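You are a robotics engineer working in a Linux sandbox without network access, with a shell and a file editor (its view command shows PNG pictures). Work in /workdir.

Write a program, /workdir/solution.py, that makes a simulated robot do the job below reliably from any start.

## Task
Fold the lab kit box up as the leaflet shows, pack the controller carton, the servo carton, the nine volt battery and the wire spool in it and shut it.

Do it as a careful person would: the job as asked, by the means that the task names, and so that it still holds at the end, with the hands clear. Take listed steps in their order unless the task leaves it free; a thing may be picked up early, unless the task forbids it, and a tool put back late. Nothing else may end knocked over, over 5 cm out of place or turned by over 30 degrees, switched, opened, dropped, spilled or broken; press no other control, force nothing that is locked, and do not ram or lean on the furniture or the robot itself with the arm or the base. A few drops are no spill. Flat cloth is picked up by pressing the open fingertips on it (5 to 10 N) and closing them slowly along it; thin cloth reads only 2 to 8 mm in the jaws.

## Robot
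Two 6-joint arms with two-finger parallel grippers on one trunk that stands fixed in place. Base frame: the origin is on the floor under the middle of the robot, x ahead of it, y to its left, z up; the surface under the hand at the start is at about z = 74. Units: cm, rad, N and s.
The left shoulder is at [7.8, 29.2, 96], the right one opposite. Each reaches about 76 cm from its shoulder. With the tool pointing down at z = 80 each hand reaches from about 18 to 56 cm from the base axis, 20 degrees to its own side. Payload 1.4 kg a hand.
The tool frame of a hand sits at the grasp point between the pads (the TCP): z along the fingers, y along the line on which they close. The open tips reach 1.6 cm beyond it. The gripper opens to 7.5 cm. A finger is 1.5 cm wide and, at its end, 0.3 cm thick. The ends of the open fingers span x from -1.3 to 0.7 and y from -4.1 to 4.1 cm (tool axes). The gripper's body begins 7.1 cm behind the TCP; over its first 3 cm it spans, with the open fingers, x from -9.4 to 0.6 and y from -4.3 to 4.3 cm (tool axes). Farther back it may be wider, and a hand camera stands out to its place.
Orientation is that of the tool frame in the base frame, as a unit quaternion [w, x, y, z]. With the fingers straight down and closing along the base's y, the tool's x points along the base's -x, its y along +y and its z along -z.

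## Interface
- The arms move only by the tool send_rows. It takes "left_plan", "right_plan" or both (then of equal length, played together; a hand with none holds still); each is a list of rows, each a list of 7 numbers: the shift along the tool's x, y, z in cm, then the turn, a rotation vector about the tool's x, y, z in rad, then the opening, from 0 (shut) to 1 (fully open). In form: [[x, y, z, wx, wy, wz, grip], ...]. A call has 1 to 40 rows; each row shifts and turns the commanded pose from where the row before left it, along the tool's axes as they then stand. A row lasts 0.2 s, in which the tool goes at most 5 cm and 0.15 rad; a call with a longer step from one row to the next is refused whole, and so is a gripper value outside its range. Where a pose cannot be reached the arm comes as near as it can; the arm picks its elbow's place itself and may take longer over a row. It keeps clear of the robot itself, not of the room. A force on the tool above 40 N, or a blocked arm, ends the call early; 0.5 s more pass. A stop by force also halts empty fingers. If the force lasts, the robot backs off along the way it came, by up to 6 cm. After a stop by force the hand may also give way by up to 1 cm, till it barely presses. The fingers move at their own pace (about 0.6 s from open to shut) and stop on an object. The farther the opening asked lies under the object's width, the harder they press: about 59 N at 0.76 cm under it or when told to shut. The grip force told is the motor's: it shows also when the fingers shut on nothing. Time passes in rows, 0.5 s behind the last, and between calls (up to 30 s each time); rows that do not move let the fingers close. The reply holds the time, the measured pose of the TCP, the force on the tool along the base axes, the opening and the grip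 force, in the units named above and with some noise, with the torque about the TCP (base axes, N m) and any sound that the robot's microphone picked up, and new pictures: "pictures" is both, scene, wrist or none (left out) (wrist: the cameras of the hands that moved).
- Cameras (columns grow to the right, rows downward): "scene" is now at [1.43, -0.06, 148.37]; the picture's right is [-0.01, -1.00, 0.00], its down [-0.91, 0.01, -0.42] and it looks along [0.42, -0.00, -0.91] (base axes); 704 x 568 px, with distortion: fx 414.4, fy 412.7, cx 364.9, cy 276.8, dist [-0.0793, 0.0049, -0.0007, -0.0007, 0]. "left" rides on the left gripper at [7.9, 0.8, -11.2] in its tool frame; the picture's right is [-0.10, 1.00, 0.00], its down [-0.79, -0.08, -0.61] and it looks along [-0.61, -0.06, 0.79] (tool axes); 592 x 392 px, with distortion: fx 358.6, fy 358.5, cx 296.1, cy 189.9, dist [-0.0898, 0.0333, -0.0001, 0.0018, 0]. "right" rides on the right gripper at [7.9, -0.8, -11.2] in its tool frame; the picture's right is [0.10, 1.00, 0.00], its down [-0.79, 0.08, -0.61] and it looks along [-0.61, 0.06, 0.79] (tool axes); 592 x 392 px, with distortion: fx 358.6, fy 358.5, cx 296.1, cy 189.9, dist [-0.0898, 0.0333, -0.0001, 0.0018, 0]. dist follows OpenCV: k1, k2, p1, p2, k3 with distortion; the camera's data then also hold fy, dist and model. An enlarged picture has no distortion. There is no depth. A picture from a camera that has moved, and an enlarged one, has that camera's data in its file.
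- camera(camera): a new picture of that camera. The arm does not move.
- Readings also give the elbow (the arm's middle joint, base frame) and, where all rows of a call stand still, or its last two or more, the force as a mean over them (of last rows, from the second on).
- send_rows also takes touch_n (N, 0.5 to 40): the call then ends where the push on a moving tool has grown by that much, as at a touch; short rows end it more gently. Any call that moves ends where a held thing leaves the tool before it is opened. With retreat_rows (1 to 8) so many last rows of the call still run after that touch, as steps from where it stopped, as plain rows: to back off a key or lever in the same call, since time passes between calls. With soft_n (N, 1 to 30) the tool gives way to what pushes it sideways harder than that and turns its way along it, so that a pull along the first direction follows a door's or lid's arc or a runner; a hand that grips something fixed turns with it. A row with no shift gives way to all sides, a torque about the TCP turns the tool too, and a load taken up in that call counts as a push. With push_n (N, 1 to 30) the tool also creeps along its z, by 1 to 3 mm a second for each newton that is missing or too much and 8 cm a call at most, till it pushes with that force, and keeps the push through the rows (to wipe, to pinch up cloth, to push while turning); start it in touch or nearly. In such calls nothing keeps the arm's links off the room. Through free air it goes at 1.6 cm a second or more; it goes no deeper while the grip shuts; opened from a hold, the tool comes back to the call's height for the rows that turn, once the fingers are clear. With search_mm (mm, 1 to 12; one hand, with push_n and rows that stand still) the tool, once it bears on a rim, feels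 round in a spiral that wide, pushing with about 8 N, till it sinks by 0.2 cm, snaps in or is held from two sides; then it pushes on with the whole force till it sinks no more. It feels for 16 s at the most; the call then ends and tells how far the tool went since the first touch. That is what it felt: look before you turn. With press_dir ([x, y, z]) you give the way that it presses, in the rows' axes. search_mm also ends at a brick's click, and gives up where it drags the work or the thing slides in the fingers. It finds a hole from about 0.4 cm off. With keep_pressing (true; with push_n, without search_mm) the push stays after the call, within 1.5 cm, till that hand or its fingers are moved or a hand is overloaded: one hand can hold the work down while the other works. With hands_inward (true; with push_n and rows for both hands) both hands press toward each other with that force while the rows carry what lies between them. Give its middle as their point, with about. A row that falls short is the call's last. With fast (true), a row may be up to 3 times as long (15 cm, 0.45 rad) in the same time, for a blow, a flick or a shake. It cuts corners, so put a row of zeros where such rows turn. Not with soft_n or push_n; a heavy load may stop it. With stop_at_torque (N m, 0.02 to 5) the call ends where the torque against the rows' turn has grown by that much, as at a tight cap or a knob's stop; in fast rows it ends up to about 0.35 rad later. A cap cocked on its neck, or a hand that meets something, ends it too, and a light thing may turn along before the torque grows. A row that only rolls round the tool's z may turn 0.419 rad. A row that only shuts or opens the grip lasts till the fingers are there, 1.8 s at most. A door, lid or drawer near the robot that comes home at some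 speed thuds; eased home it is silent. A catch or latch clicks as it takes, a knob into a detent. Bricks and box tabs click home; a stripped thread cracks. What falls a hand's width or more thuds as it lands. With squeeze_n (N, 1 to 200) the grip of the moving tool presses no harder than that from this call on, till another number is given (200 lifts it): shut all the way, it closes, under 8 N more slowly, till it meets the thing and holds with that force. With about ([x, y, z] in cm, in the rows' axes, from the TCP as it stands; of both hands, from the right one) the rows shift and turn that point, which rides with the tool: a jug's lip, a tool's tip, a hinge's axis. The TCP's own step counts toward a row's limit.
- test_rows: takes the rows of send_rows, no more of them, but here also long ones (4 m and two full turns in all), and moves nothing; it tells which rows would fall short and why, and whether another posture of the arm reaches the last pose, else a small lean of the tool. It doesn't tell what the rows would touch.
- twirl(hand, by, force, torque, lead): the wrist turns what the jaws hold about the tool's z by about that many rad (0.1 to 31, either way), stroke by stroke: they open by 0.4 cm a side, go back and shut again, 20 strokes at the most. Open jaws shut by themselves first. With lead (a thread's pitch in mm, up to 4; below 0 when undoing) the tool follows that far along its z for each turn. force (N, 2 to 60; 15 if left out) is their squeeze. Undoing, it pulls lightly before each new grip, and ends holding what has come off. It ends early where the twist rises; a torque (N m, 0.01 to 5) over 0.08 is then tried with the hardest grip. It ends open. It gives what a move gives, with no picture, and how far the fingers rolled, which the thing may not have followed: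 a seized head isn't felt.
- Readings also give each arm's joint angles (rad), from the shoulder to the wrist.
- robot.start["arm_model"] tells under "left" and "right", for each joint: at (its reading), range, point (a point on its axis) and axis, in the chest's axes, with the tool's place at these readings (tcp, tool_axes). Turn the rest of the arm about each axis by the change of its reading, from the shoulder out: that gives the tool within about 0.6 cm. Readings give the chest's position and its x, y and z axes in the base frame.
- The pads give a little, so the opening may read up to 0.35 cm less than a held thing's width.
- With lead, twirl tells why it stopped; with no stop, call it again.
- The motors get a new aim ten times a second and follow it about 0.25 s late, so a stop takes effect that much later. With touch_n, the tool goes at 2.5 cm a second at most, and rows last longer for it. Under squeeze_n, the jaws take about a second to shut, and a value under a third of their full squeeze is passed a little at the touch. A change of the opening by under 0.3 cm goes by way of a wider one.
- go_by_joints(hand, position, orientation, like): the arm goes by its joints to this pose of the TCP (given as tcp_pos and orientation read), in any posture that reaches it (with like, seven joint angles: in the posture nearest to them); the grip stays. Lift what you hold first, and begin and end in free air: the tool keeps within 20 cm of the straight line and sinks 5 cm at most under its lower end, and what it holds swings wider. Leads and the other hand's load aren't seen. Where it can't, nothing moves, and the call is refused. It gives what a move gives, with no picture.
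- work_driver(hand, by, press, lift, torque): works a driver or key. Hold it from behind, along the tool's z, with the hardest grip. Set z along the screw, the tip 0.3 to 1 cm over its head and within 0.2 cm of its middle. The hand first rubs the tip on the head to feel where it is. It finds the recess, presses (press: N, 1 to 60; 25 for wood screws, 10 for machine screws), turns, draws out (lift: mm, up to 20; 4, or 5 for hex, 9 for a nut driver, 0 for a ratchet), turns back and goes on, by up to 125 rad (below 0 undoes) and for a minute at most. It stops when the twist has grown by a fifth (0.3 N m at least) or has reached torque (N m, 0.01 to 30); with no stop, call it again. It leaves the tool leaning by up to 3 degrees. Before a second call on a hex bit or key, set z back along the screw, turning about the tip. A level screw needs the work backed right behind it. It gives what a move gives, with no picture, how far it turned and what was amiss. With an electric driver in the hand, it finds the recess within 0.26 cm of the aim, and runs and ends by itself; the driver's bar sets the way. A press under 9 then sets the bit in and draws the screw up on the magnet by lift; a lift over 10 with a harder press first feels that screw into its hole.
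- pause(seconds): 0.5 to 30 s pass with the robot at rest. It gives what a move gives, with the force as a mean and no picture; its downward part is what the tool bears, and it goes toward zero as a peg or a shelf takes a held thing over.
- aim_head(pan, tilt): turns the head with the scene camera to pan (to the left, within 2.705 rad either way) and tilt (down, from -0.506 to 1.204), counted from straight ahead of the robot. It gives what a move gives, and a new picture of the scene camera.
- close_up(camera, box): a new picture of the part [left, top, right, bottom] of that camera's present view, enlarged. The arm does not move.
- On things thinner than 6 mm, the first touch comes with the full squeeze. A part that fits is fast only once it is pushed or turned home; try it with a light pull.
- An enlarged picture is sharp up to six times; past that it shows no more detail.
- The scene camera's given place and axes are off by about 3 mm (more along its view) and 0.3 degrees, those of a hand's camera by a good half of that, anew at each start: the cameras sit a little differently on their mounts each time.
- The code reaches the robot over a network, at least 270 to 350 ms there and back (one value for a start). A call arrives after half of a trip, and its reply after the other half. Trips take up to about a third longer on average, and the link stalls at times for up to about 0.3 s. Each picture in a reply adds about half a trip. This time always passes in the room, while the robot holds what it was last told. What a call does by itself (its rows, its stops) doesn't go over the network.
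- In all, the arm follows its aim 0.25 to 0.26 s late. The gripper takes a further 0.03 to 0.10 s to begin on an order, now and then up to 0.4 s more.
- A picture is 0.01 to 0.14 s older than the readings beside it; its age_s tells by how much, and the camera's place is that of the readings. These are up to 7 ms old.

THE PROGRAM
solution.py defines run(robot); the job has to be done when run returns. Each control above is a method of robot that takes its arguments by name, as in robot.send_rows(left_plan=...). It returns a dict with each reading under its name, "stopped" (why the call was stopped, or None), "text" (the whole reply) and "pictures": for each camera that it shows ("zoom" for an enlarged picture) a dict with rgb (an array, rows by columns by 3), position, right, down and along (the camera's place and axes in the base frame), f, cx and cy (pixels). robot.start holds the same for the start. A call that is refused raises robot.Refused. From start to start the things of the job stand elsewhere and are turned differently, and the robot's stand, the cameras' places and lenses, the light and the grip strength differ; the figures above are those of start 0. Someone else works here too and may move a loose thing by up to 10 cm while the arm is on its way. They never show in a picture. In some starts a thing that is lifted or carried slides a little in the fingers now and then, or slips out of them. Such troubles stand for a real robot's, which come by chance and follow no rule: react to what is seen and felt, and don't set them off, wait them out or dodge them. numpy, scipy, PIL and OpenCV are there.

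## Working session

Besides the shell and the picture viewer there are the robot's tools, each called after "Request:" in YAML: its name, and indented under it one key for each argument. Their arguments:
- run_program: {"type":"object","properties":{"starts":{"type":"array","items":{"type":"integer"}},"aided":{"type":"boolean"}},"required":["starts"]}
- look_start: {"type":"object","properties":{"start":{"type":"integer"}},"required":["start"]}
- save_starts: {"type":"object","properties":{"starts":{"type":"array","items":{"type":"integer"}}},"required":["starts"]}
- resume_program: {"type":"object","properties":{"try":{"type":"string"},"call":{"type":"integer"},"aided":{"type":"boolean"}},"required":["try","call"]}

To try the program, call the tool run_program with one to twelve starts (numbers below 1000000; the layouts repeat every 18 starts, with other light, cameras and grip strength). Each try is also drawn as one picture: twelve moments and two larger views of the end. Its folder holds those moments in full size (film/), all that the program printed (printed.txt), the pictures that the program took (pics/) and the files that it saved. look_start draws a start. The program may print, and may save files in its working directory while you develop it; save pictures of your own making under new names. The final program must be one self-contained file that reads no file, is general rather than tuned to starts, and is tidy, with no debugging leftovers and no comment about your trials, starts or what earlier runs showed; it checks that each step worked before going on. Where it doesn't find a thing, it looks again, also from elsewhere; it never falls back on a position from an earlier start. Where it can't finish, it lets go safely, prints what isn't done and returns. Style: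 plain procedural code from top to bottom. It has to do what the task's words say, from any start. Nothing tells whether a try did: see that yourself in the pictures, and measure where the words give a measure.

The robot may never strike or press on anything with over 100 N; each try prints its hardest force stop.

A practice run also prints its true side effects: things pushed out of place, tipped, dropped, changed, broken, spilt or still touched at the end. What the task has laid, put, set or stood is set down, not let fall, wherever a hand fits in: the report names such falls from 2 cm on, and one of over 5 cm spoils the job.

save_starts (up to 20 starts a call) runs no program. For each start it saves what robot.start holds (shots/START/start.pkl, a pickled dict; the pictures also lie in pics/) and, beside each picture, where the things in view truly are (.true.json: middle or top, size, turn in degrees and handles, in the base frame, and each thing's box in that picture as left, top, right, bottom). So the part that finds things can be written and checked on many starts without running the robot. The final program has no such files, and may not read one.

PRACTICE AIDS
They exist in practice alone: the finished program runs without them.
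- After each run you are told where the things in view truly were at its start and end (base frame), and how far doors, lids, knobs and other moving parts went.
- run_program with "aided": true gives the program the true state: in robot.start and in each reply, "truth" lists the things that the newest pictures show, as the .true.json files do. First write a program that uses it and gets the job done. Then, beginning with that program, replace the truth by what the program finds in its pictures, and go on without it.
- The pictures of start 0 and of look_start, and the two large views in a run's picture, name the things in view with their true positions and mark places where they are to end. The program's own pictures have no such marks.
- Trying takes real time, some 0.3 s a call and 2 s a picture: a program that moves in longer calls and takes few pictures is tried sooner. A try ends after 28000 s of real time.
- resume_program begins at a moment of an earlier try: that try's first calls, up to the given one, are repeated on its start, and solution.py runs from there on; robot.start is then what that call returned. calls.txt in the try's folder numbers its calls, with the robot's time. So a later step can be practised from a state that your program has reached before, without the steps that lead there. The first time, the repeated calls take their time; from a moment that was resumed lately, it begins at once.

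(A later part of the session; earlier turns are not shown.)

View /tmp/a.png

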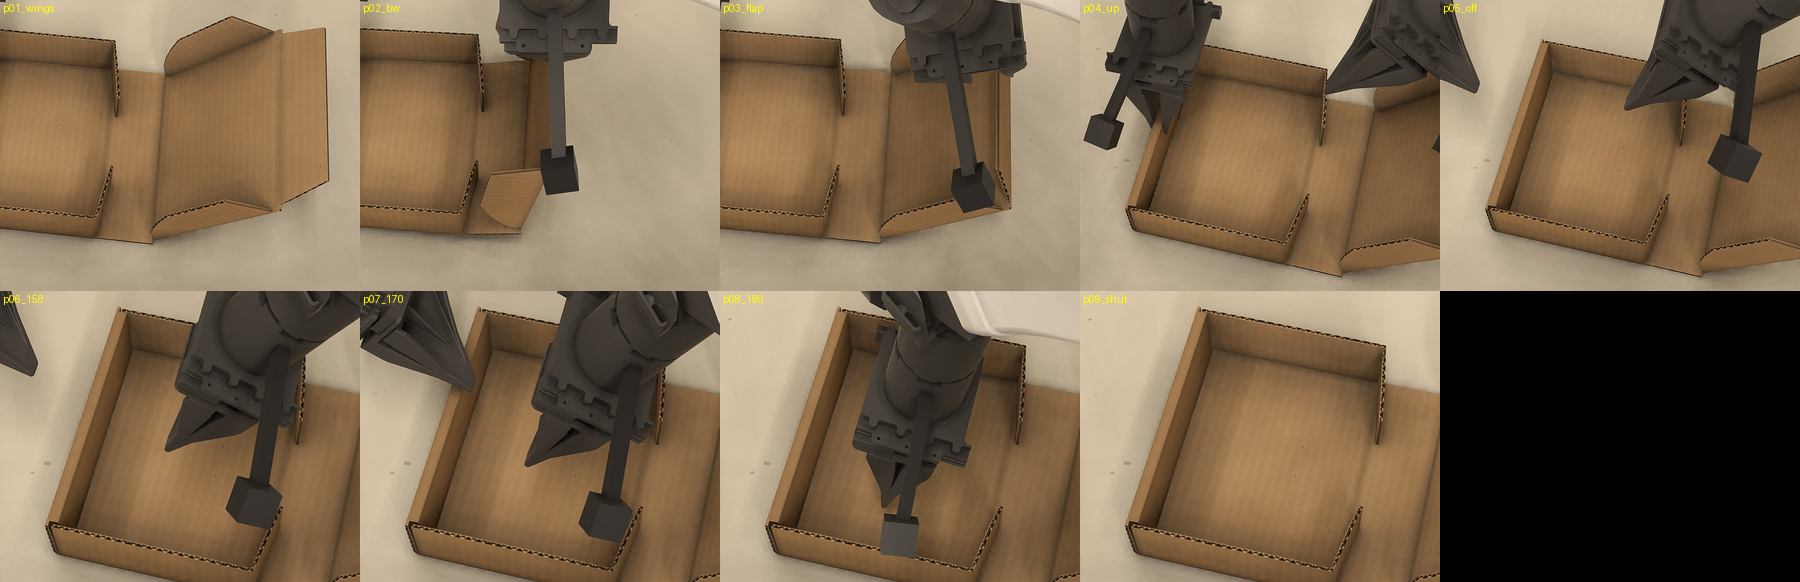

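```bash
cd /workdir; ls dev; cat dev/lib2.py
```

```text
cal0.py
dry.py
e1.py
e10.py
e11.py
e12.py
e13.py
e14.py
e15.py
e16.py
e17.py
e18.py
e19.py
e2.py
e20.py
e21.py
e22.py
e23.py
e24.py
e25.py
e26.py
e27.py
e28.py
e29.py
e3.py
e4.py
e5.py
e6.py
e7.py
e8.py
e9.py
kin.py
kin0.py
lib0.py
lib1.py
lib2.py
log.txt
mk.sh
mont.py
pl.py
res.sh
s1.py
st1.py
st2.py
st3.py
st4.py
t.py
vis0.py
import time, pickle
from PIL import Image
np.set_printoptions(precision=2,suppress=True,linewidth=200)
S={};DRY=False
LOG=open('log.txt','w')
def print(*a):
    LOG.write(' '.join(str(x) for x in a)+'\n');LOG.flush()
OFF={'left':np.radians([-0.05,0.44,-0.49,0.36,-0.26,-3.56]),'right':np.radians([0.4,-0.83,1.44,-1.41,1.01,1.23])}
def raw(r,h):
    return np.array(r[h+'_tcp_pos'],float), Rot.from_quat(r[h+'_orientation'],scalar_first=True).as_matrix()
def rd(r,h):
    P,R,_=fk(h,ik(h,*raw(r,h))[0]+OFF[h]);return P[-1],R
def frame(z,x):
    z=np.array(z,float);z/=np.linalg.norm(z);x=np.array(x,float);x=x-z*(x@z);x/=np.linalg.norm(x)
    return np.c_[x,np.cross(z,x),z]
DOWN=frame([0,0,-1],[-1,0,0])
def rz(d): return rot((0,0,1),np.radians(d))
def ry(d): return rot((0,1,0),np.radians(d))
def rx(d): return rot((1,0,0),np.radians(d))
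def cs(d): return np.cos(np.radians(d)),np.sin(np.radians(d))
def proj(p,P):
    d=np.asarray(P,float)-p['position'];z=d@p['along'];x=d@p['right']/z;y=d@p['down']/z
    if 'dist' in p:
        k1,k2,p1,p2,k3=p['dist'];r2=x*x+y*y;k=1+k1*r2+k2*r2*r2
        x,y=x*k+2*p1*x*y+p2*(r2+2*x*x),y*k+p1*(r2+2*y*y)+2*p2*x*y
    return np.stack([p['f']*x+p['cx'],p.get('fy',p['f'])*y+p['cy']],-1)
class Count:
    def __init__(s,r): s.r=r;s.start=r.start;s.Refused=r.Refused
    def __getattr__(s,k):
        def f(**kw):
            S['calls']+=1;return getattr(s.r,k)(**kw)
        return f
def mark(name):
    print('MARK',name,S['calls']);pickle.dump({k:v for k,v in S.items() if k not in('robot','r')},open('mark_%s.pkl'%name,'wb'))
def sync(r):
    for h in SIDE:
        S[h]=raw(r,h);S[h+'w']=dict(p=rd(r,h)[0],R=rd(r,h)[1],o=np.zeros(3),F=np.zeros(3));S[h+'s']=np.zeros(6)
def init(robot):
    robot=Count(robot);S['calls']=0
    if 'STATE' in globals():
        S.update(pickle.loads(STATE));S['robot']=robot;S['r']=robot.start;S['n']=0;return robot
    S['robot']=robot;S['n']=0;S['r']=robot.start;S['scene']={k:v for k,v in robot.start['pictures']['scene'].items() if k!='rgb'}
    sync(robot.start)
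    for h in SIDE: S[h+'g']=min(1,robot.start[h+'_finger_gap']/7.5)
    truth(robot.start);S['box']=S['tbox'];return robot
def truth(r,tag=None):
    T={''.join(w[0] for w in t['name'].replace('lab kit box ','').split()):t for t in r.get('truth',[])}
    S.setdefault('ang',{}).update({n:t['now'] for n,t in T.items() if 'now' in t});S.setdefault('T',{}).update(T)
    if 'lkb' in T:
        b=T['lkb'];S['tbox']=(np.array([*b['centre'][:2],74.0]),rz(b['yaw']))
        pose='%s %d %s'%(fm(b['centre']),b['yaw'],b['tilt'] or '');same=pose==S.get('pose');S['pose']=pose if tag else S.get('pose')
        if tag: print(tag,'' if same else pose,' '.join('%s %s'%(n,t['now']) for n,t in T.items() if 'now' in t and abs(t['now']-S.setdefault('shown',{}).get(n,0))>1.1))
        if tag: S['shown'].update({n:t['now'] for n,t in T.items() if 'now' in t and abs(t['now']-S['shown'].get(n,0))>1.1})
    return T
def ang(*names):
    truth(S['r']);return [90 if DRY else S['ang'].get(n,0) for n in names]
def rebox(): S['box']=S['tbox']
def save(pic,name,r=None):
    Image.fromarray(pic['rgb']).save(name+'.png');pic=dict(pic)
    if r: pic['reply']={k:v for k,v in r.items() if k!='pictures'}
    pickle.dump(pic,open(name+'.pkl','wb'))
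def snap(tag,P=(0,0,0),half=100):
    if DRY: return
    robot=S['robot'];S['n']+=1
    if isinstance(P,str):
        r=robot.camera(camera=P);pic=r['pictures'][P]
    else:
        c=proj(S['scene'],B(P))
        r=robot.close_up(camera='scene',box=[int(max(0,c[0]-half)),int(max(0,c[1]-half*.8)),int(min(704,c[0]+half)),int(min(568,c[1]+half*.8))]);pic=r['pictures']['zoom']
    pic['last']={k:v for k,v in S['r'].items() if k!='pictures'}
    save(pic,'p%02d_%s'%(S['n'],tag),r);truth(r,'  [%d %s] t=%.0f'%(S['n'],tag,S['r']['time_s']))
    return r
def B(p): return S['box'][0]+S['box'][1]@np.array(p,float)
def iB(p): return S['box'][1].T@(np.array(p,float)-S['box'][0])

KP=np.array([80,80,80,10,10,10.]);BAND=np.array([5,12,8.5,9,7,6])*1e-3;BIAS=np.array([0,0,-3.5,0,0,0])*1e-3
TIP=(0,0,1.6);FLEX=np.array([1,.6,.6,9,9,9])*1e-3
def A(p,R,o=TIP,F=(0,0,0),g=None,v=2.5,j=False):
    "waypoint in the base frame"
    return dict(p=np.array(p,float),R=R,o=np.array(o,float),F=np.array(F,float),g=g,v=v,j=j)
def W(p,R,o=TIP,F=(0,0,0),g=None,v=2.5,j=False):
    "waypoint: tool point o at box point p, R and force F (on the world) in box axes"
    return A(B(p),S['box'][1]@R,o,S['box'][1]@np.array(F,float),g,v,j)
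def jac(h,q,pt):
    P,R,Ax=fk(h,q);return np.cross(Ax,pt-P[[0,1,2,3,4,4]]).T/100
def qof(h,w): return ik(h,w['p']-w['R']@w['o'],w['R'])
HAND=np.array([[0,0,1,.7],[-1,0,-1.5,1.4],[-2.5,0,-4.5,2.6],[-1,2.7,-8.6,1.6],[-1,-2.7,-8.6,1.6],[-7.8,2.7,-8.6,1.6],[-7.8,-2.7,-8.6,1.6],[-4.4,0,-10,4.2],[-4.4,0,-16.6,4.2],[3,0,-11,2.5],[8.5,0,-12,3]])
def balls(h,q):
    P,R,_=fk(h,q);return np.r_[np.c_[P[-1]+HAND[:,:3]@R.T,HAND[:,3]],[[*(P[3]+f*(P[2]-P[3])),4.2] for f in (0,.25,.5,.75,1)]]
PAD=np.array([2.8,4.3,4.5,3.4,3.4,4,4,2.4,0,0,0,1.6,2.6,.6,2.5,2.5])
def plate(b):
    r=b[:,3]+PAD;m=np.hypot(np.maximum(b[:,0]-15.1,0),np.maximum(b[:,2]-85.2,0))-r
    s=np.hypot(np.hypot(b[:,0]-7,abs(b[:,1])-30),np.maximum(b[:,2]-98,0))-r-3.9
    return min(m.min(),s[:11].min())
def apart(a,b): return (np.linalg.norm(a[:,None,:3]-b[None,:,:3],axis=2)-a[:,None,3]-b[None,:,3]).min()
def count(h,a,b):
    d=np.linalg.norm(a['p']+a['R']@(b['o']-a['o'])-b['p']);w=Rot.from_matrix(a['R'].T@b['R']).magnitude()
    if b.get('j'):
        qa,qb=qof(h,a)[0],qof(h,b)[0];P=[fk(h,qa+f*(qb-qa)) for f in np.linspace(0,1,9)]
        d=8*max(np.linalg.norm(x[0][-1]-y[0][-1]) for x,y in zip(P,P[1:]));w=8*max(Rot.from_matrix(x[1].T@y[1]).magnitude() for x,y in zip(P,P[1:]))
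    return int(max(1,np.ceil(max(d/b.get('v',2.5),w/0.13,np.linalg.norm(b['F']-a['F'])/4)-1e-6)))
def move(left=None,right=None,hold=0,tag='',tries=4,**kw):
    robot=S['robot'];P={h:(v if isinstance(v,list) else [v]) for h,v in (('left',left),('right',right)) if v is not None}
    Qc={h:[] for h in P};Q={h:[] for h in P};K=max(len(v) for v in P.values());rows={h:[] for h in P};seg=[];before={h:S[h+'w'] for h in SIDE};warn=set()
    for k in range(K):
        T={h:v[min(k,len(v)-1)] for h,v in P.items()}
        n=max(count(h,S[h+'w'],T[h]) for h in P);seg+=[k]*n
        for h in P:
            a,b=S[h+'w'],T[h];o=b['o'];p0=a['p']+a['R']@(o-a['o']);w=Rot.from_matrix(a['R'].T@b['R']).as_rotvec();qa=qof(h,a)[0];ql=qa+FLEX*(jac(h,qa,a['p']).T@a['F']);qb=qof(h,b)[0]
            if b.get('g') is not None: S[h+'g']=b['g']
            for i in range(1,n+1):
                f=i/n;F=a['F']+f*(b['F']-a['F'])
                if b.get('j'): Pc,R,_=fk(h,qa+f*(qb-qa));p=Pc[-1]+R@o
                else: p=p0+f*(b['p']-p0);R=a['R']@Rot.from_rotvec(w*f).as_matrix()
                q,m=ik(h,p-R@o,R)
                Q[h].append(q);tau=jac(h,q,p).T@F;q=q+FLEX*tau
                S[h+'s']=np.clip(S[h+'s']+(q-ql)/0.002,-1,1);ql=q
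                qc=q-OFF[h]+BAND*S[h+'s']+BIAS+tau/KP
                Pc,Rc,_=fk(h,qc);Qc[h].append(qc+OFF[h]*0)
                if min(m,ik(h,Pc[-1],Rc)[1])<0 and (h,k) not in warn: print('UNREACH',h,tag,k,i,q,m);warn.add((h,k))
                if (np.linalg.norm(Pc[-1]-p+R@o)>14.5 or Rot.from_matrix(R.T@Rc).magnitude()>.45) and (h,-1) not in warn: print('STRAIN',h,tag,k,fm(Pc[-1]-p+R@o));warn.add((h,-1))
                cp,cR=S[h];wv=Rot.from_matrix(cR.T@Rc).as_rotvec();d=cR.T@(Pc[-1]-cp)
                sc=min(1,0.149/max(1e-9,np.linalg.norm(wv)),4.95/max(1e-9,np.linalg.norm(d)));wv*=sc;d*=sc
                rows[h].append([float(v) for v in (*d,*wv,S[h+'g'])]);S[h]=(cp+cR@d,cR@Rot.from_rotvec(wv).as_matrix())
            S[h+'w']=b
    for h in P: rows[h]+=[[0,0,0,0,0,0,S[h+'g']]]*hold
    if DRY:
        Bs={h:[balls(h,q) for q in Q.get(h,[qof(h,S[h+'w'])[0]]*len(seg))] for h in SIDE}
        pl=[min(plate(Bs[h][i]) for h in P) for i in range(len(seg))];ap=[apart(a,b) for a,b in zip(*Bs.values())];lo=min(min(b[2:,2]-b[2:,3]) for h in P for b in Bs[h])-74
        Cs={h:[balls(h,q) for q in Qc.get(h,[ik(h,*S[h])[0]]*len(seg))] for h in SIDE};cp=[apart(a,b) for a,b in zip(*Cs.values())]
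        if min(cp)<6.5: print('NEAR',tag,'%.1f (%d)'%(min(cp),seg[np.argmin(cp)]))
        if min(pl)<.5 or min(ap)<1.5 or lo<2.3: print('CLEAR',tag,'plate %.1f (%d) apart %.1f (%d) low %.1f'%(min(pl),seg[np.argmin(pl)],min(ap),seg[np.argmin(ap)],lo))
        S['r']['time_s']+=.2*(len(seg)+hold)+.9;S['tbox']=S['box'];return S['r']
    seg+=[K-1]*hold
    for i in range(0,len(seg),40):
        r=robot.send_rows(**{h+'_plan':rows[h][i:i+40] for h in P},**kw);S['r']=r
        for l in r['text'].split('\n'):
            if not any(l.startswith(w) for w in ('time_s','left_','right_','chest','head','left joints','right joints','stops so')): print('   >>',tag,l[:200])
        if 'out of reach' in r['text']: print('ABORT');snap('abort');raise SystemExit
        if 'now the measured one' in r['text']:
            sync(r)
            if tries==0: return r
            import re
            k=seg[min(len(seg)-1,i+int(re.search(r'in row (\d+)',r['text']).group(1))-1)]
            todo={h:[dict(w,v=w.get('v',2.5)*.8) for w in P[h][min(k,len(P[h])-1):]] if h in P else [dict(before[h],v=1,j=False)] for h in SIDE}
            return move(**todo,hold=hold,tag=tag,tries=tries-1,**kw)
    if tag:
        s=''
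        for h in P:
            p,R=rd(r,h);w=S[h+'w'];s+=' %s %s e%s F%s g%.1f'%(h[0],fm(iB(p+R@w['o'])),fm(S['box'][1].T@(p+R@w['o']-w['p'])),fm(S['box'][1].T@r[h+'_wrist_force'],0),r[h+'_finger_gap'])
        truth(r,tag+s+' |')
    else: truth(r)
    return r
def here(h,o=TIP):
    p,R=rd(S['r'],h);return iB(p+R@np.array(o))
D=frame([0,0,-1],[0,-1,0])   # camera toward the box's front; tool y = -u
def park(h): return A((26,42*SIDE[h],96),DOWN,v=4.5,j=True)
def HD(h): return {'left':-1,'right':1}[h]
def press(h,p,R,F):
    return [W(np.add(p,(0,0,1.2)),R,g=0),W(p,R,F=(0,0,-3),v=.35),W(p,R,F=(0,0,-F))]
def tipzoom(h,o,tag,half=49):
    if DRY: return
    s=SIDE[h];c=proj(dict(position=np.array([7.9,.8*s,-11.2]),right=np.array([-.1*s,1,0]),down=np.array([-.79,-.08*s,-.61]),along=np.array([-.61,-.06*s,.79]),f=358.6,cx=296,cy=190),o)
    r=S['robot'].close_up(camera=h,box=[int(c[0]-half),int(c[1]-half*.66),int(c[0]+half),int(c[1]+half*.66)]);S['n']+=1;save(r['pictures']['zoom'],'p%02d_%s'%(S['n'],tag),r)
def fm(v,n=1): return '('+','.join('%.*f'%(n,x) for x in v)+')'
def anchor():
    if DRY: return
    for h in SIDE:
        p,R=raw(S['r'],h);p=p+(0,0,1);r=S['robot'].go_by_joints(hand=h,position=p.tolist(),orientation=Rot.from_matrix(R).as_quat(scalar_first=True).tolist(),like=S['r'][h+'_joint angles'])
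        S['r']=r;S[h]=(p,R);S[h+'w']=dict(p=rd(r,h)[0],R=rd(r,h)[1],o=np.zeros(3),F=np.zeros(3));print('anchor',raw(r,h)[0]-p,r['time_s'])
```

```bash
cd /workdir; cat dev/st4.py; cat dev/pl.py; cat dev/kin.py
```

```text
Z=np.array([0,0,1.])
def lean(d,t): return rot(np.cross(Z,np.array(d,float)/np.linalg.norm(d)),np.radians(t))
def hold_down(o,p,R,F=20):
    move(**{o:[W(np.add(p,(0,0,8)),R,g=0,j=True,v=4)]+press(o,p,R,F)})
def let_up(o,p,R,z=9): return [W(p,R),W(np.add(p,(0,0,z)),R)]
def az(a): return frame([0,0,-1],[*cs(a),0])
def away(h): return A((30,36*SIDE[h],90),lean((0,SIDE[h],0),10)@az(180),v=4.5,j=True,g=0)
def drag(h,p,R,poses,g=.4):
    p=np.array(p,float)
    move(**{h:[W(p+6*Z,R,g=g,j=True,v=4),W(p,R,v=1.2),W(p,R,g=0)]},hold=4,tag='take')
    for c,yaw in poses:
        S['box']=(np.array([*c,74.]),rz(yaw));move(**{h:W(p+.1*Z,R,v=1.2)},hold=2,tag='drag')
    move(**{h:[W(p,R,g=g)]*4+[W(p+6*Z,R)]},tag='drop');rebox()
def ear(h,s,e,flip,a0,a1,wait=15):
    c=np.array([9.65*s,7.31*e,0]);tag='lr'[s>0]+'fb'[e>0]+'e';M=lambda a:ry(1*s)@rz(s*e*a)
    R=az(90*e*flip);a2=min(88,a1-20)
    def P(a,g,dz=0,v=1): return W(c+M(a)@(0,4*e,4)+dz*Z,M(a)@R,g=g,v=v)
    move(**{h:[dict(P(a0,.5,4,4),j=True),P(a0,.5,v=1.5),P(a0,.25),P(a0,.25),P(a0,0)]},hold=3)
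    move(**{h:[P(a,0) for a in np.linspace(a0,a1,int((a1-a0)/14)+2)[1:]]},hold=wait,tag=tag)
    move(**{h:[P(a,0) for a in np.linspace(a1,a2,6)[1:]]+[P(a2,.35)]*3+[P(a2,.35,4,2)]},tag=tag+' rel')
class Edge:
    def __init__(s,c,d,L,R0): s.c=np.array(c,float);s.d=np.array(d,float);s.L=L;s.R0=R0
    def P(s,r,z,t,Fr=0,Fz=0,v=.5,up=0,g=.45):
        o=(.6*np.sign(np.round(-s.R0[2,0],2)),3.75*g*np.sign(s.R0[:,1]@s.d),1.6-up)
        return W(s.c+r*s.d+z*Z,lean(s.d,t)@s.R0,o,-Fr*s.d+Fz*Z,g=g,v=v)
    def arc(s,a,r,t,Fr,Ft,v=.4,**k):
        x,n=cs(a);return s.P(r*x+.14*n,r*n+.14-.14*x,t,Fr*x+Ft*n,-Fr*n+Ft*x,v,**k)
def crack(h,E,Fr,M,o,hp,HR,tag,t=5):
    L=E.L;Ft=M/L;P=lambda *a,**k:E.P(*a,**k,g=.9);arc=lambda *a:E.arc(*a,g=.9)
    move(**{h:[dict(P(L+1.1,7,t,v=4),j=True),P(L+1.1,1,t,v=2),P(L+1.1,0,t,0,-3,.35),P(L,0,t,.7*Fr,-3,.4),P(L,0,t,Fr,-3)]},tag=tag+' in')
    move(**{h:[arc(2,L,t,Fr,.25*Ft,.3),arc(10,L,t,Fr,.7*Ft,.35),arc(22,L,t+2,Fr,Ft),arc(35,L,t+5,Fr,Ft),arc(48,L,t+9,.9*Fr,.9*Ft)],o:[W(hp,HR,F=.4*Fr*E.d-22*Z)]},hold=10,tag=tag+' lift')
def fold(h,E,Fr,M,o,hp,HR,over,Fo,tag,wait=25):
    P,arc,L=E.P,E.arc,E.L;Ft=.7*M/(L-1.2)
    crack(h,E,Fr,M,o,hp,HR,tag)
    move(**{h:[arc(33,L,14,1,0,.8,g=.9),arc(28,L+1.5,18,0,0,.8,g=.9)]+[arc(28,L+1.5,20,0,0,g=g) for g in (.8,.7,.6,.5,.45)]+[arc(27,L+.9,25,0,0,.8,up=1.2)],o:W(hp,HR,F=-12*Z)},tag=tag+' out')
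    move(**{h:[arc(30,L,25,2,1,up=1.2),arc(45,L,25,2,.7*Ft,.5,up=1.2),arc(65,L,25,1,.8*Ft,.6,up=1.2),arc(80,L-1.2,25,0,Ft,.6)]},tag=tag+' up')
    move(**{h:[arc(a,L-1.2,t,0,Ft,.7) for a,t in ((100,25),(120,20),(135,15)) if a<over]+[arc(over,L-1.2,15,0,Fo or Ft,.7)]},hold=wait,tag=tag+' over')
    move(**{h:[arc(a,L-1.2,t,0,0,1.2) for a,t in ((125,15),(100,20),(70,20)) if a<over]+[P(2,8,20,v=2)]},tag=tag+' rel')
HR=lean((.3,1,0),28)@az(10);hp=np.array((0,3,.28))
def front(h,o,R0):
    E=Edge((0,-7.65,0),(0,-1,0),11.15,R0);L=E.L;P,arc=E.P,E.arc
    crack(h,E,6.5,28,o,hp,HR,'front')
    move(**{h:[arc(33,L,14,0,0,1,g=.9),arc(30,L+1.5,18,0,0,1,g=.9),P(L+1.5,8,25,v=2,g=.9),P(L+2.5,8,25,g=0,v=.7),P(L+2.5,1.5,45,g=0,v=2)],o:W(hp,HR,F=-12*Z)},tag='out')
    if ang('fw')[0]<12: return
    move(**{h:[arc(12,L-1.5,45,0,0,1.2,g=0),arc(30,L-1.8,45,0,2,.7,g=0),arc(47,L-2,45,0,2.5,.7,g=0),arc(65,L-2.5,35,0,2.5,.7,g=0),arc(80,L-3,35,0,2.5,.7,g=0)]},tag='80')
    def P(v,z,t,F=(0,0),g=0,sp=.6): return W((0,v,z),lean((0,-1,0),t)@R0,(0,3.75*g*np.sign(R0[1,1]),1.6),(0,*F),g=g,v=sp)
    def a2(a,t,F,r=4.4,gap=None):
        x,n=cs(a);v=-7.65+.67*a/180+r*n+.15*x;z=5.45+r*x+.15*n
        return P(v,z,t,F,min(.85,(v+7.9)/cs(t)[0]/7.5 if gap is None else gap/7.5))
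    move(**{h:[P(-9,7.9,35,(2,0),g) for g in (0,.1,.2,.3,.4,.5,.6,.7,.8)]},tag='open')
    move(**{h:[a2(0,35,(2,0),3.6,gap=6),a2(10,35,(4,-.5),4.1,gap=6),a2(45,35,(4.5,-4),gap=6),a2(70,30,(2.5,-5),gap=6),a2(90,25,(1,-5.5))]},tag='r90')
    move(**{h:[a2(100,20,(1,-5.5)),a2(110,15,(1,-5.5)),a2(120,10,(1.5,-5.5)),a2(130,5,(2,-5))]},tag='r130')
    move(**{h:[a2(140,0,(2,-5)),a2(150,0,(2,-4)),a2(160,0,(2,-3))]},tag='r160')
    move(**{h:[a2(170,0,(2,-2)),a2(180,0,(2,-2)),P(-6.85,1.5,0,(1,-2),.11)]},hold=3,tag='pinch');mark('pinch')
    move(**{h:[P(-6.85,1.5,0,g=.11)]+[P(-6,1.5,0,g=.35)]*3+[P(-6,8,0,g=.35,sp=2)]},tag='free');return ang('fw')[0]>80
def seat(h,u):
    R=az(55)
    move(**{h:[W((u,-7.2,8),R,g=0,j=True),W((u,-7.2,6.3),R),W((u,-7.2,5.6),R,F=(0,0,-4),v=.4)]},tag='seat')
    for F in (10,15): r=move(**{h:W((u,-7.2,5.6),R,F=(0,0,-F))},hold=2,tag='F%d'%F)
    move(**{h:[W((u,-7.2,5.6),R),W((u,-7.2,9),R)]},tag='off')
def ears():
    Rh=lean((.3,1,0),22)@az(20);ph=np.array((0,10.5,.28));hold_down('right',ph,Rh,15)
    ear('left',-1,-1,1,-42,142);ear('left',1,-1,1,-42,55,8);ear('left',1,-1,-1,20,142)
    move(right=let_up('right',ph,Rh));rebox()
    HL=lean((.3,-1,0),22)@az(-20);hl=np.array((0,-11,.28));move(right=away('right'),left=W(hl+9*Z,HL,g=0,j=True));hold_down('left',hl,HL,15)
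    ear('right',-1,1,1,-42,142);ear('right',1,1,1,-42,55,8);ear('right',1,1,-1,20,142)
    move(left=let_up('left',hl,HL));rebox();mark('ears')
HL=lean((0,-1,0),30)@az(0);hl=np.array((0,-.8,.28))
def onlid(b,l,p): return (0,7.65,.14)+rx(b)@((0,5.32,0)+rx(l)@np.subtract(p,(0,12.97,0)))
def prelift():
    E=Edge((0,12.97,0),(0,1,0),18.95,az(0));L=E.L;P=lambda *a,**k:E.P(*a,**k,g=.45);arc=lambda *a:E.arc(*a,g=.45)
    move(right=[dict(P(L+1.1,7,5,v=4),j=True),P(L+1.1,1,5,v=2),P(L+1.1,0,5,0,-3,.35),P(L,0,5,4.5,-3,.4),P(L,0,5,6,-3)],tag='lid in')
    move(right=[arc(1,L,4,7,.3,.3),arc(8,L,0,7,.6,.5),arc(18,L+.1,-7,7,1,.7),arc(33,L+.3,-18,7,1.5,.7)],hold=20,tag='lid lift')
    move(right=[arc(22,L+.2,-10,4,.5,1.2),arc(13,L+.1,-3,1,0,1.2),arc(12,L+2,0,0,0,1),P(L+3,8,15,v=2),E.P(L+3,8,25,g=0,v=.5),E.P(L+2.5,1,45,g=0,v=2)],tag='lid out')
    if not DRY and ang('l')[0]<5: raise SystemExit
    move(right=[E.arc(a,L-2,t,0,F,v,g=0) for a,t,F,v in((2,50,0,1),(15,50,.5,1),(35,45,1.2,1.2),(60,40,1.2,1.5),(85,30,1.2,1.5),(106,30,1.2,1.5))],hold=25,tag='lid up')
    move(right=[E.arc(a,r,40,0,0,2,g=0) for a,r in((85,L-2),(62,L-2),(42,L-1),(40,L+2))],tag='lid free')
def wing(s,a0,a1,wait,t=10):
    b,l=ang('bw','l') if not DRY else (0,47);tag='lr'[s>0]+'lw'
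    def P(a,g,back=0,v=1,r=2.9):
        d=rx(b+l)@(s*cs(a)[0],0,cs(a)[1]);return W(onlid(b,l,(9.19*s,22.8+back,0))+r*d,frame(rx(b+l)@(0,-1,0),-d)@ry(t),g=g,v=v)
    g=.6+a0/100;r=3.2-a0/50
    move(right=[dict(P(a0,g,5.5,4,r),j=True),P(a0,g,v=1.5,r=r),P(a0,.5),P(a0,.3),P(a0,.2),P(a0,0)],hold=3,tag=tag+' in')
    move(right=[P(a,0) for a in np.linspace(a0,a1,int((a1-a0)/14)+2)[1:]],hold=wait,tag=tag)
    move(right=[P(a,0) for a in np.linspace(a1,92,6)[1:]]+[P(92,.35)]*3+[P(92,.35,5.5,2)],tag=tag+' rel')
def flap():
    b,l=ang('bw','l') if not DRY else (0,47)
    def P(b,l,a,g,back=0,v=1.2):
        d=rx(b+l+a)@(0,1,0);return W(onlid(b,l,(.5,27.29,0))+(1.5+back)*d,frame(-d,(1,0,0))@ry(-28),g=g,v=v)
    move(right=[dict(P(b,l,0,.7,5,4),j=True),P(b,l,0,.7),P(b,l,0,.3),P(b,l,0,.3),P(b,l,0,0)],hold=3,tag='lf in')
    move(right=[P(*x,0) for x in ((15,30,5),(30,16,15),(48,6,25),(66,0,35))],hold=20,tag='bw');snap('bw',(0,15,3),90)
    move(right=[P(*x,0) for x in ((56,0,55),(46,0,75),(36,0,95),(27,0,113),(19,-2,130))],hold=25,tag='lf')
    move(right=[P(*x,0) for x in ((22,2,112),(26,6,95),(30,10,76))]+[P(30,10,76,.4)]*3+[P(30,10,76,.4,5,2)],tag='lf rel')
def lidwork():
    p=np.array((0,-7.3,3.5));R=az(0)
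    move(left=[W(p+6*Z,R,g=.4,j=True,v=4),W(p,R,v=1.2),W(p,R,g=0)],hold=4,tag='take');move(left=W(p,R,F=(0,2,-14)))
    def to(x,y,yaw):
        move(left=W(p,R));S['box']=(np.array([x,y,74.]),rz(yaw));move(left=[W(p+.1*Z,R,v=1.2),W(p,R,F=(0,0,-10))],hold=2,tag='drag');rebox()
    prelift();to(42,10,-200)
    wing(-1,0,157,25);move(right=W((0,36,24),az(0),j=True,v=4));to(44,10,-190);wing(1,32,157,25,0);move(right=W((3,36,24),az(0),j=True,v=4));to(39,7,-182)
    snap('wings',(0,15,3),90);flap();snap('flap',(0,15,3),90);move(right=W((3,33,24),az(0),j=True,v=4));to(40,5,-190);mark('lid')
def close():
    p=np.array((0,-7.3,3.5));R0=az(0);V=(0,1,0)
    move(right=[W((0,30,19),lean(V,10)@R0,g=0,v=3),W((0,29,5),lean(V,55)@R0,v=3)],tag='around')
    def U(a,r,t,F,z=.14,v=1.2,b=0):
        x,n=cs(a);X,N=cs(a+b);return W((3*(z>1),7.65+r*x+.4*n,z+r*n-.4*x),lean(V,t)@R0,F=(0,-F*N,F*X),v=v)
    move(right=[U(15,17,60,0),U(30,15,60,.5),U(45,15,55,1.5),U(65,15.5,45,1.5),U(88,16,40,1.5)],tag='up');snap('up',(0,3,5),90)
    move(right=[U(100,11.5,35,2,5.46),U(108,12,35,2,5.46)],hold=5,tag='114')
    move(left=[W(p,R0)]+[W(p,R0,g=.4)]*3+[W(p+3*Z,R0),W((0,-12,9),lean((0,-1,0),25)@R0,g=0),W((0,-11,10),lean((0,-1,0),55)@R0)],tag='off');snap('off',(0,3,5),90)
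    move(right=[U(130,12,30,1.5,5.46),U(145,10.5,30,1.5,5.46),U(158,9,30,1.5,5.46)],tag='158');snap('158',(0,0,5),70)
    T=lean((0,-1,0),55)@R0
    move(left=[W((-2,-9,8.2),T),W((-2,-5.8,8.2),T,F=(0,1,0),v=.6)],tag='tuck')
    move(right=U(170,9,30,2,5.46,.4),left=W((-2,-6.3,6.4),T,F=(0,1,0)),tag='170');snap('170',(0,0,5),70)
    move(left=[W((-2,-10,7.5),T),away('left')]);move(right=[U(179,10.5,25,4,5.46,.4)],tag='179');move(right=[U(180,12,20,10,5.46,.4)],hold=3,tag='180');snap('180',(0,0,5),70)
    move(right=[U(180,12,20,0,5.46),W((0,-3,14),lean(V,20)@R0),away('right')]);snap('shut',(0,0,5),70);mark('shut')
def ease(h,w):
    "how far inside the arm's limits a waypoint lies (1 = enough), and the arm's spheres"
    q,m=qof(h,w)
    if m<0: return m*10,None
    qc=q+(jac(h,q,w['p']).T@w['F'])*(1/KP+FLEX);P,R,_=fk(h,qc);b=balls(h,q);bc=balls(h,qc)
    strain=(15-np.linalg.norm(P[-1]+R@w['o']-w['p']))/2
    return min(m/.12,(qc-LIM[:,0]).min()/.12,(LIM[:,1]-qc).min()/.12,ik(h,P[-1],R)[1]/.12,plate(b)/1.5,strain,(b[2:,2]-b[2:,3]).min()-76),np.stack([b,bc])
def off_tray(b):
    b=b[0];p=(b[:,:3]-S['box'][0])@S['box'][1]
    return (np.linalg.norm(np.maximum(np.abs(p)-(9.8,8.5,5.6),0),axis=1)-b[:,3]).min()
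def plan_fold(c,d,L,shifts,spots,Fr,tray,hands=SIDE):
    d=np.array(d,float);e=np.cross(Z,d);found=[]
    for h in hands:
        for flip in (1,-1):
            for t in (0,12,-12,22,-22):
                for k in shifts:
                    E=Edge(c+k*e,d,L,lean(e,t)@frame(-Z,flip*e));s=2;bs=[]
                    for w in (E.arc(155,L-1.2,15,0,4),E.arc(30,L+.9,25,0,0,up=1.2),E.arc(22,L,7,Fr,4,g=.9),E.P(L,0,5,Fr,-3,g=.9),E.P(L+1.1,0,5,g=.9),E.arc(80,L-1.2,25,0,4)):
                        m,b=ease(h,w);s=min(s,m)
                        if s<0: break
                        bs.append(b)
                        if tray: s=min(s,off_tray(b)/.7)
                    if s>=0: found.append((s-abs(t)/60-abs(k)/20,h,E,np.concatenate(bs,1),(flip,t,k)))
    best=(-9,)
    for s,h,E,bs,info in sorted(found,key=lambda f:-f[0])[:6]:
        if s<best[0]: break
        o='left' if h=='right' else 'right'
        for p in spots:
            p=np.array(p,float)+info[2]*e;home=iB((6,30*SIDE[o],0))-p;a0=np.degrees(np.arctan2(home[1],home[0]))
            for da in (0,-40,40):
                for t in (12,24,35):
                    for ca in (-75,0,75):
                        R=lean((*cs(a0+da),0),t)@az(a0+ca);m,b=ease(o,W(p,R,F=.4*Fr*d-22*Z))
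                        if min(s,m)<=best[0] or b is None: continue
                        m=min(s,m,apart(b[0],bs[0])/2,(apart(b[1],bs[1])-5)/2,off_tray(b)/.7 if tray else 9)
                        if m>best[0]: best=(m,h,E,o,p,R,info+(da,t,ca))
    return best
import numpy as np
from scipy.spatial.transform import Rotation as Rot
SIDE={'left':1,'right':-1}
LIM=np.array([[-2.58,3.02],[-1.536,2.06],[0.035,3.054],[-1.536,1.536],[0.035,3.107],[-2.06,2.06]])
def rot(axis,a):
    x,y,z=axis;c,s=np.cos(a),np.sin(a);C=1-c
    return np.array([[c+x*x*C,x*y*C-z*s,x*z*C+y*s],[x*y*C+z*s,c+y*y*C,y*z*C-x*s],[x*z*C-y*s,y*z*C+x*s,c+z*z*C]])
def fk(h,q):
    "points base, shoulder, elbow, j4, wrist, tcp; tool axes; joint axes"
    s=SIDE[h];b=np.array([6,30.*s,96]);R=rot((0,0,-s),q[0]);n=R[:,1].copy()
    sh=b+R@[2,0,0];R=R@rot((0,1,0),q[1]);el=sh+R@[0,0,26.4]
    R=R@rot((0,1,0),q[2]-np.pi/2);j4=el+R@[24.5,0,6]
    R=R@rot((0,1,0),q[3]-np.pi/2);w=j4+R@[0,0,-7.4];a5=s*R[:,0]
    R=R@rot((s,0,0),q[4]-np.pi/2);a6=s*R[:,2];R=R@rot((0,0,s),q[5])
    R=R@np.diag([-1.,1,-1])
    return np.array([b,sh,el,j4,w,w+R@[4.4,0,16.63]]),R,np.array([[0,0,-s],n,n,n,a5,a6])
def ik(h,p,R):
    "joint angles and margin to the nearest joint limit (rad)"
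    s=SIDE[h];w=p-R@[4.4,0,16.63]-[6,30.*s,96]
    yaw=np.arctan2(w[1],w[0]);M=rot((0,0,1),-yaw)@R@np.diag([-1.,1,-1])
    pitch=np.arctan2(M[0,2],M[2,2]);b=np.arcsin(np.clip(-M[1,2],-1,1));roll=np.arctan2(M[1,0],M[1,1])
    r=np.hypot(w[0],w[1])-2+7.4*np.sin(pitch);z=w[2]+7.4*np.cos(pitch)
    d=np.hypot(r,z);L=np.hypot(24.5,6)
    c=(d*d-26.4**2-L*L)/(2*26.4*L);bend=np.arccos(np.clip(c,-1,1))
    q2=np.arctan2(r,z)-np.arctan2(L*np.sin(bend),26.4+L*np.cos(bend))
    q3=bend-np.arctan2(24.5,6)+np.pi/2
    q=np.array([-s*yaw,q2,q3,pitch-q2-q3+np.pi*1.5-np.pi/2,np.pi/2+s*b,s*roll])
    m=min((q-LIM[:,0]).min(),(LIM[:,1]-q).min(),bend-0.25)
    return q,(m if abs(c)<1 else -0.25-(abs(c)-1))
```

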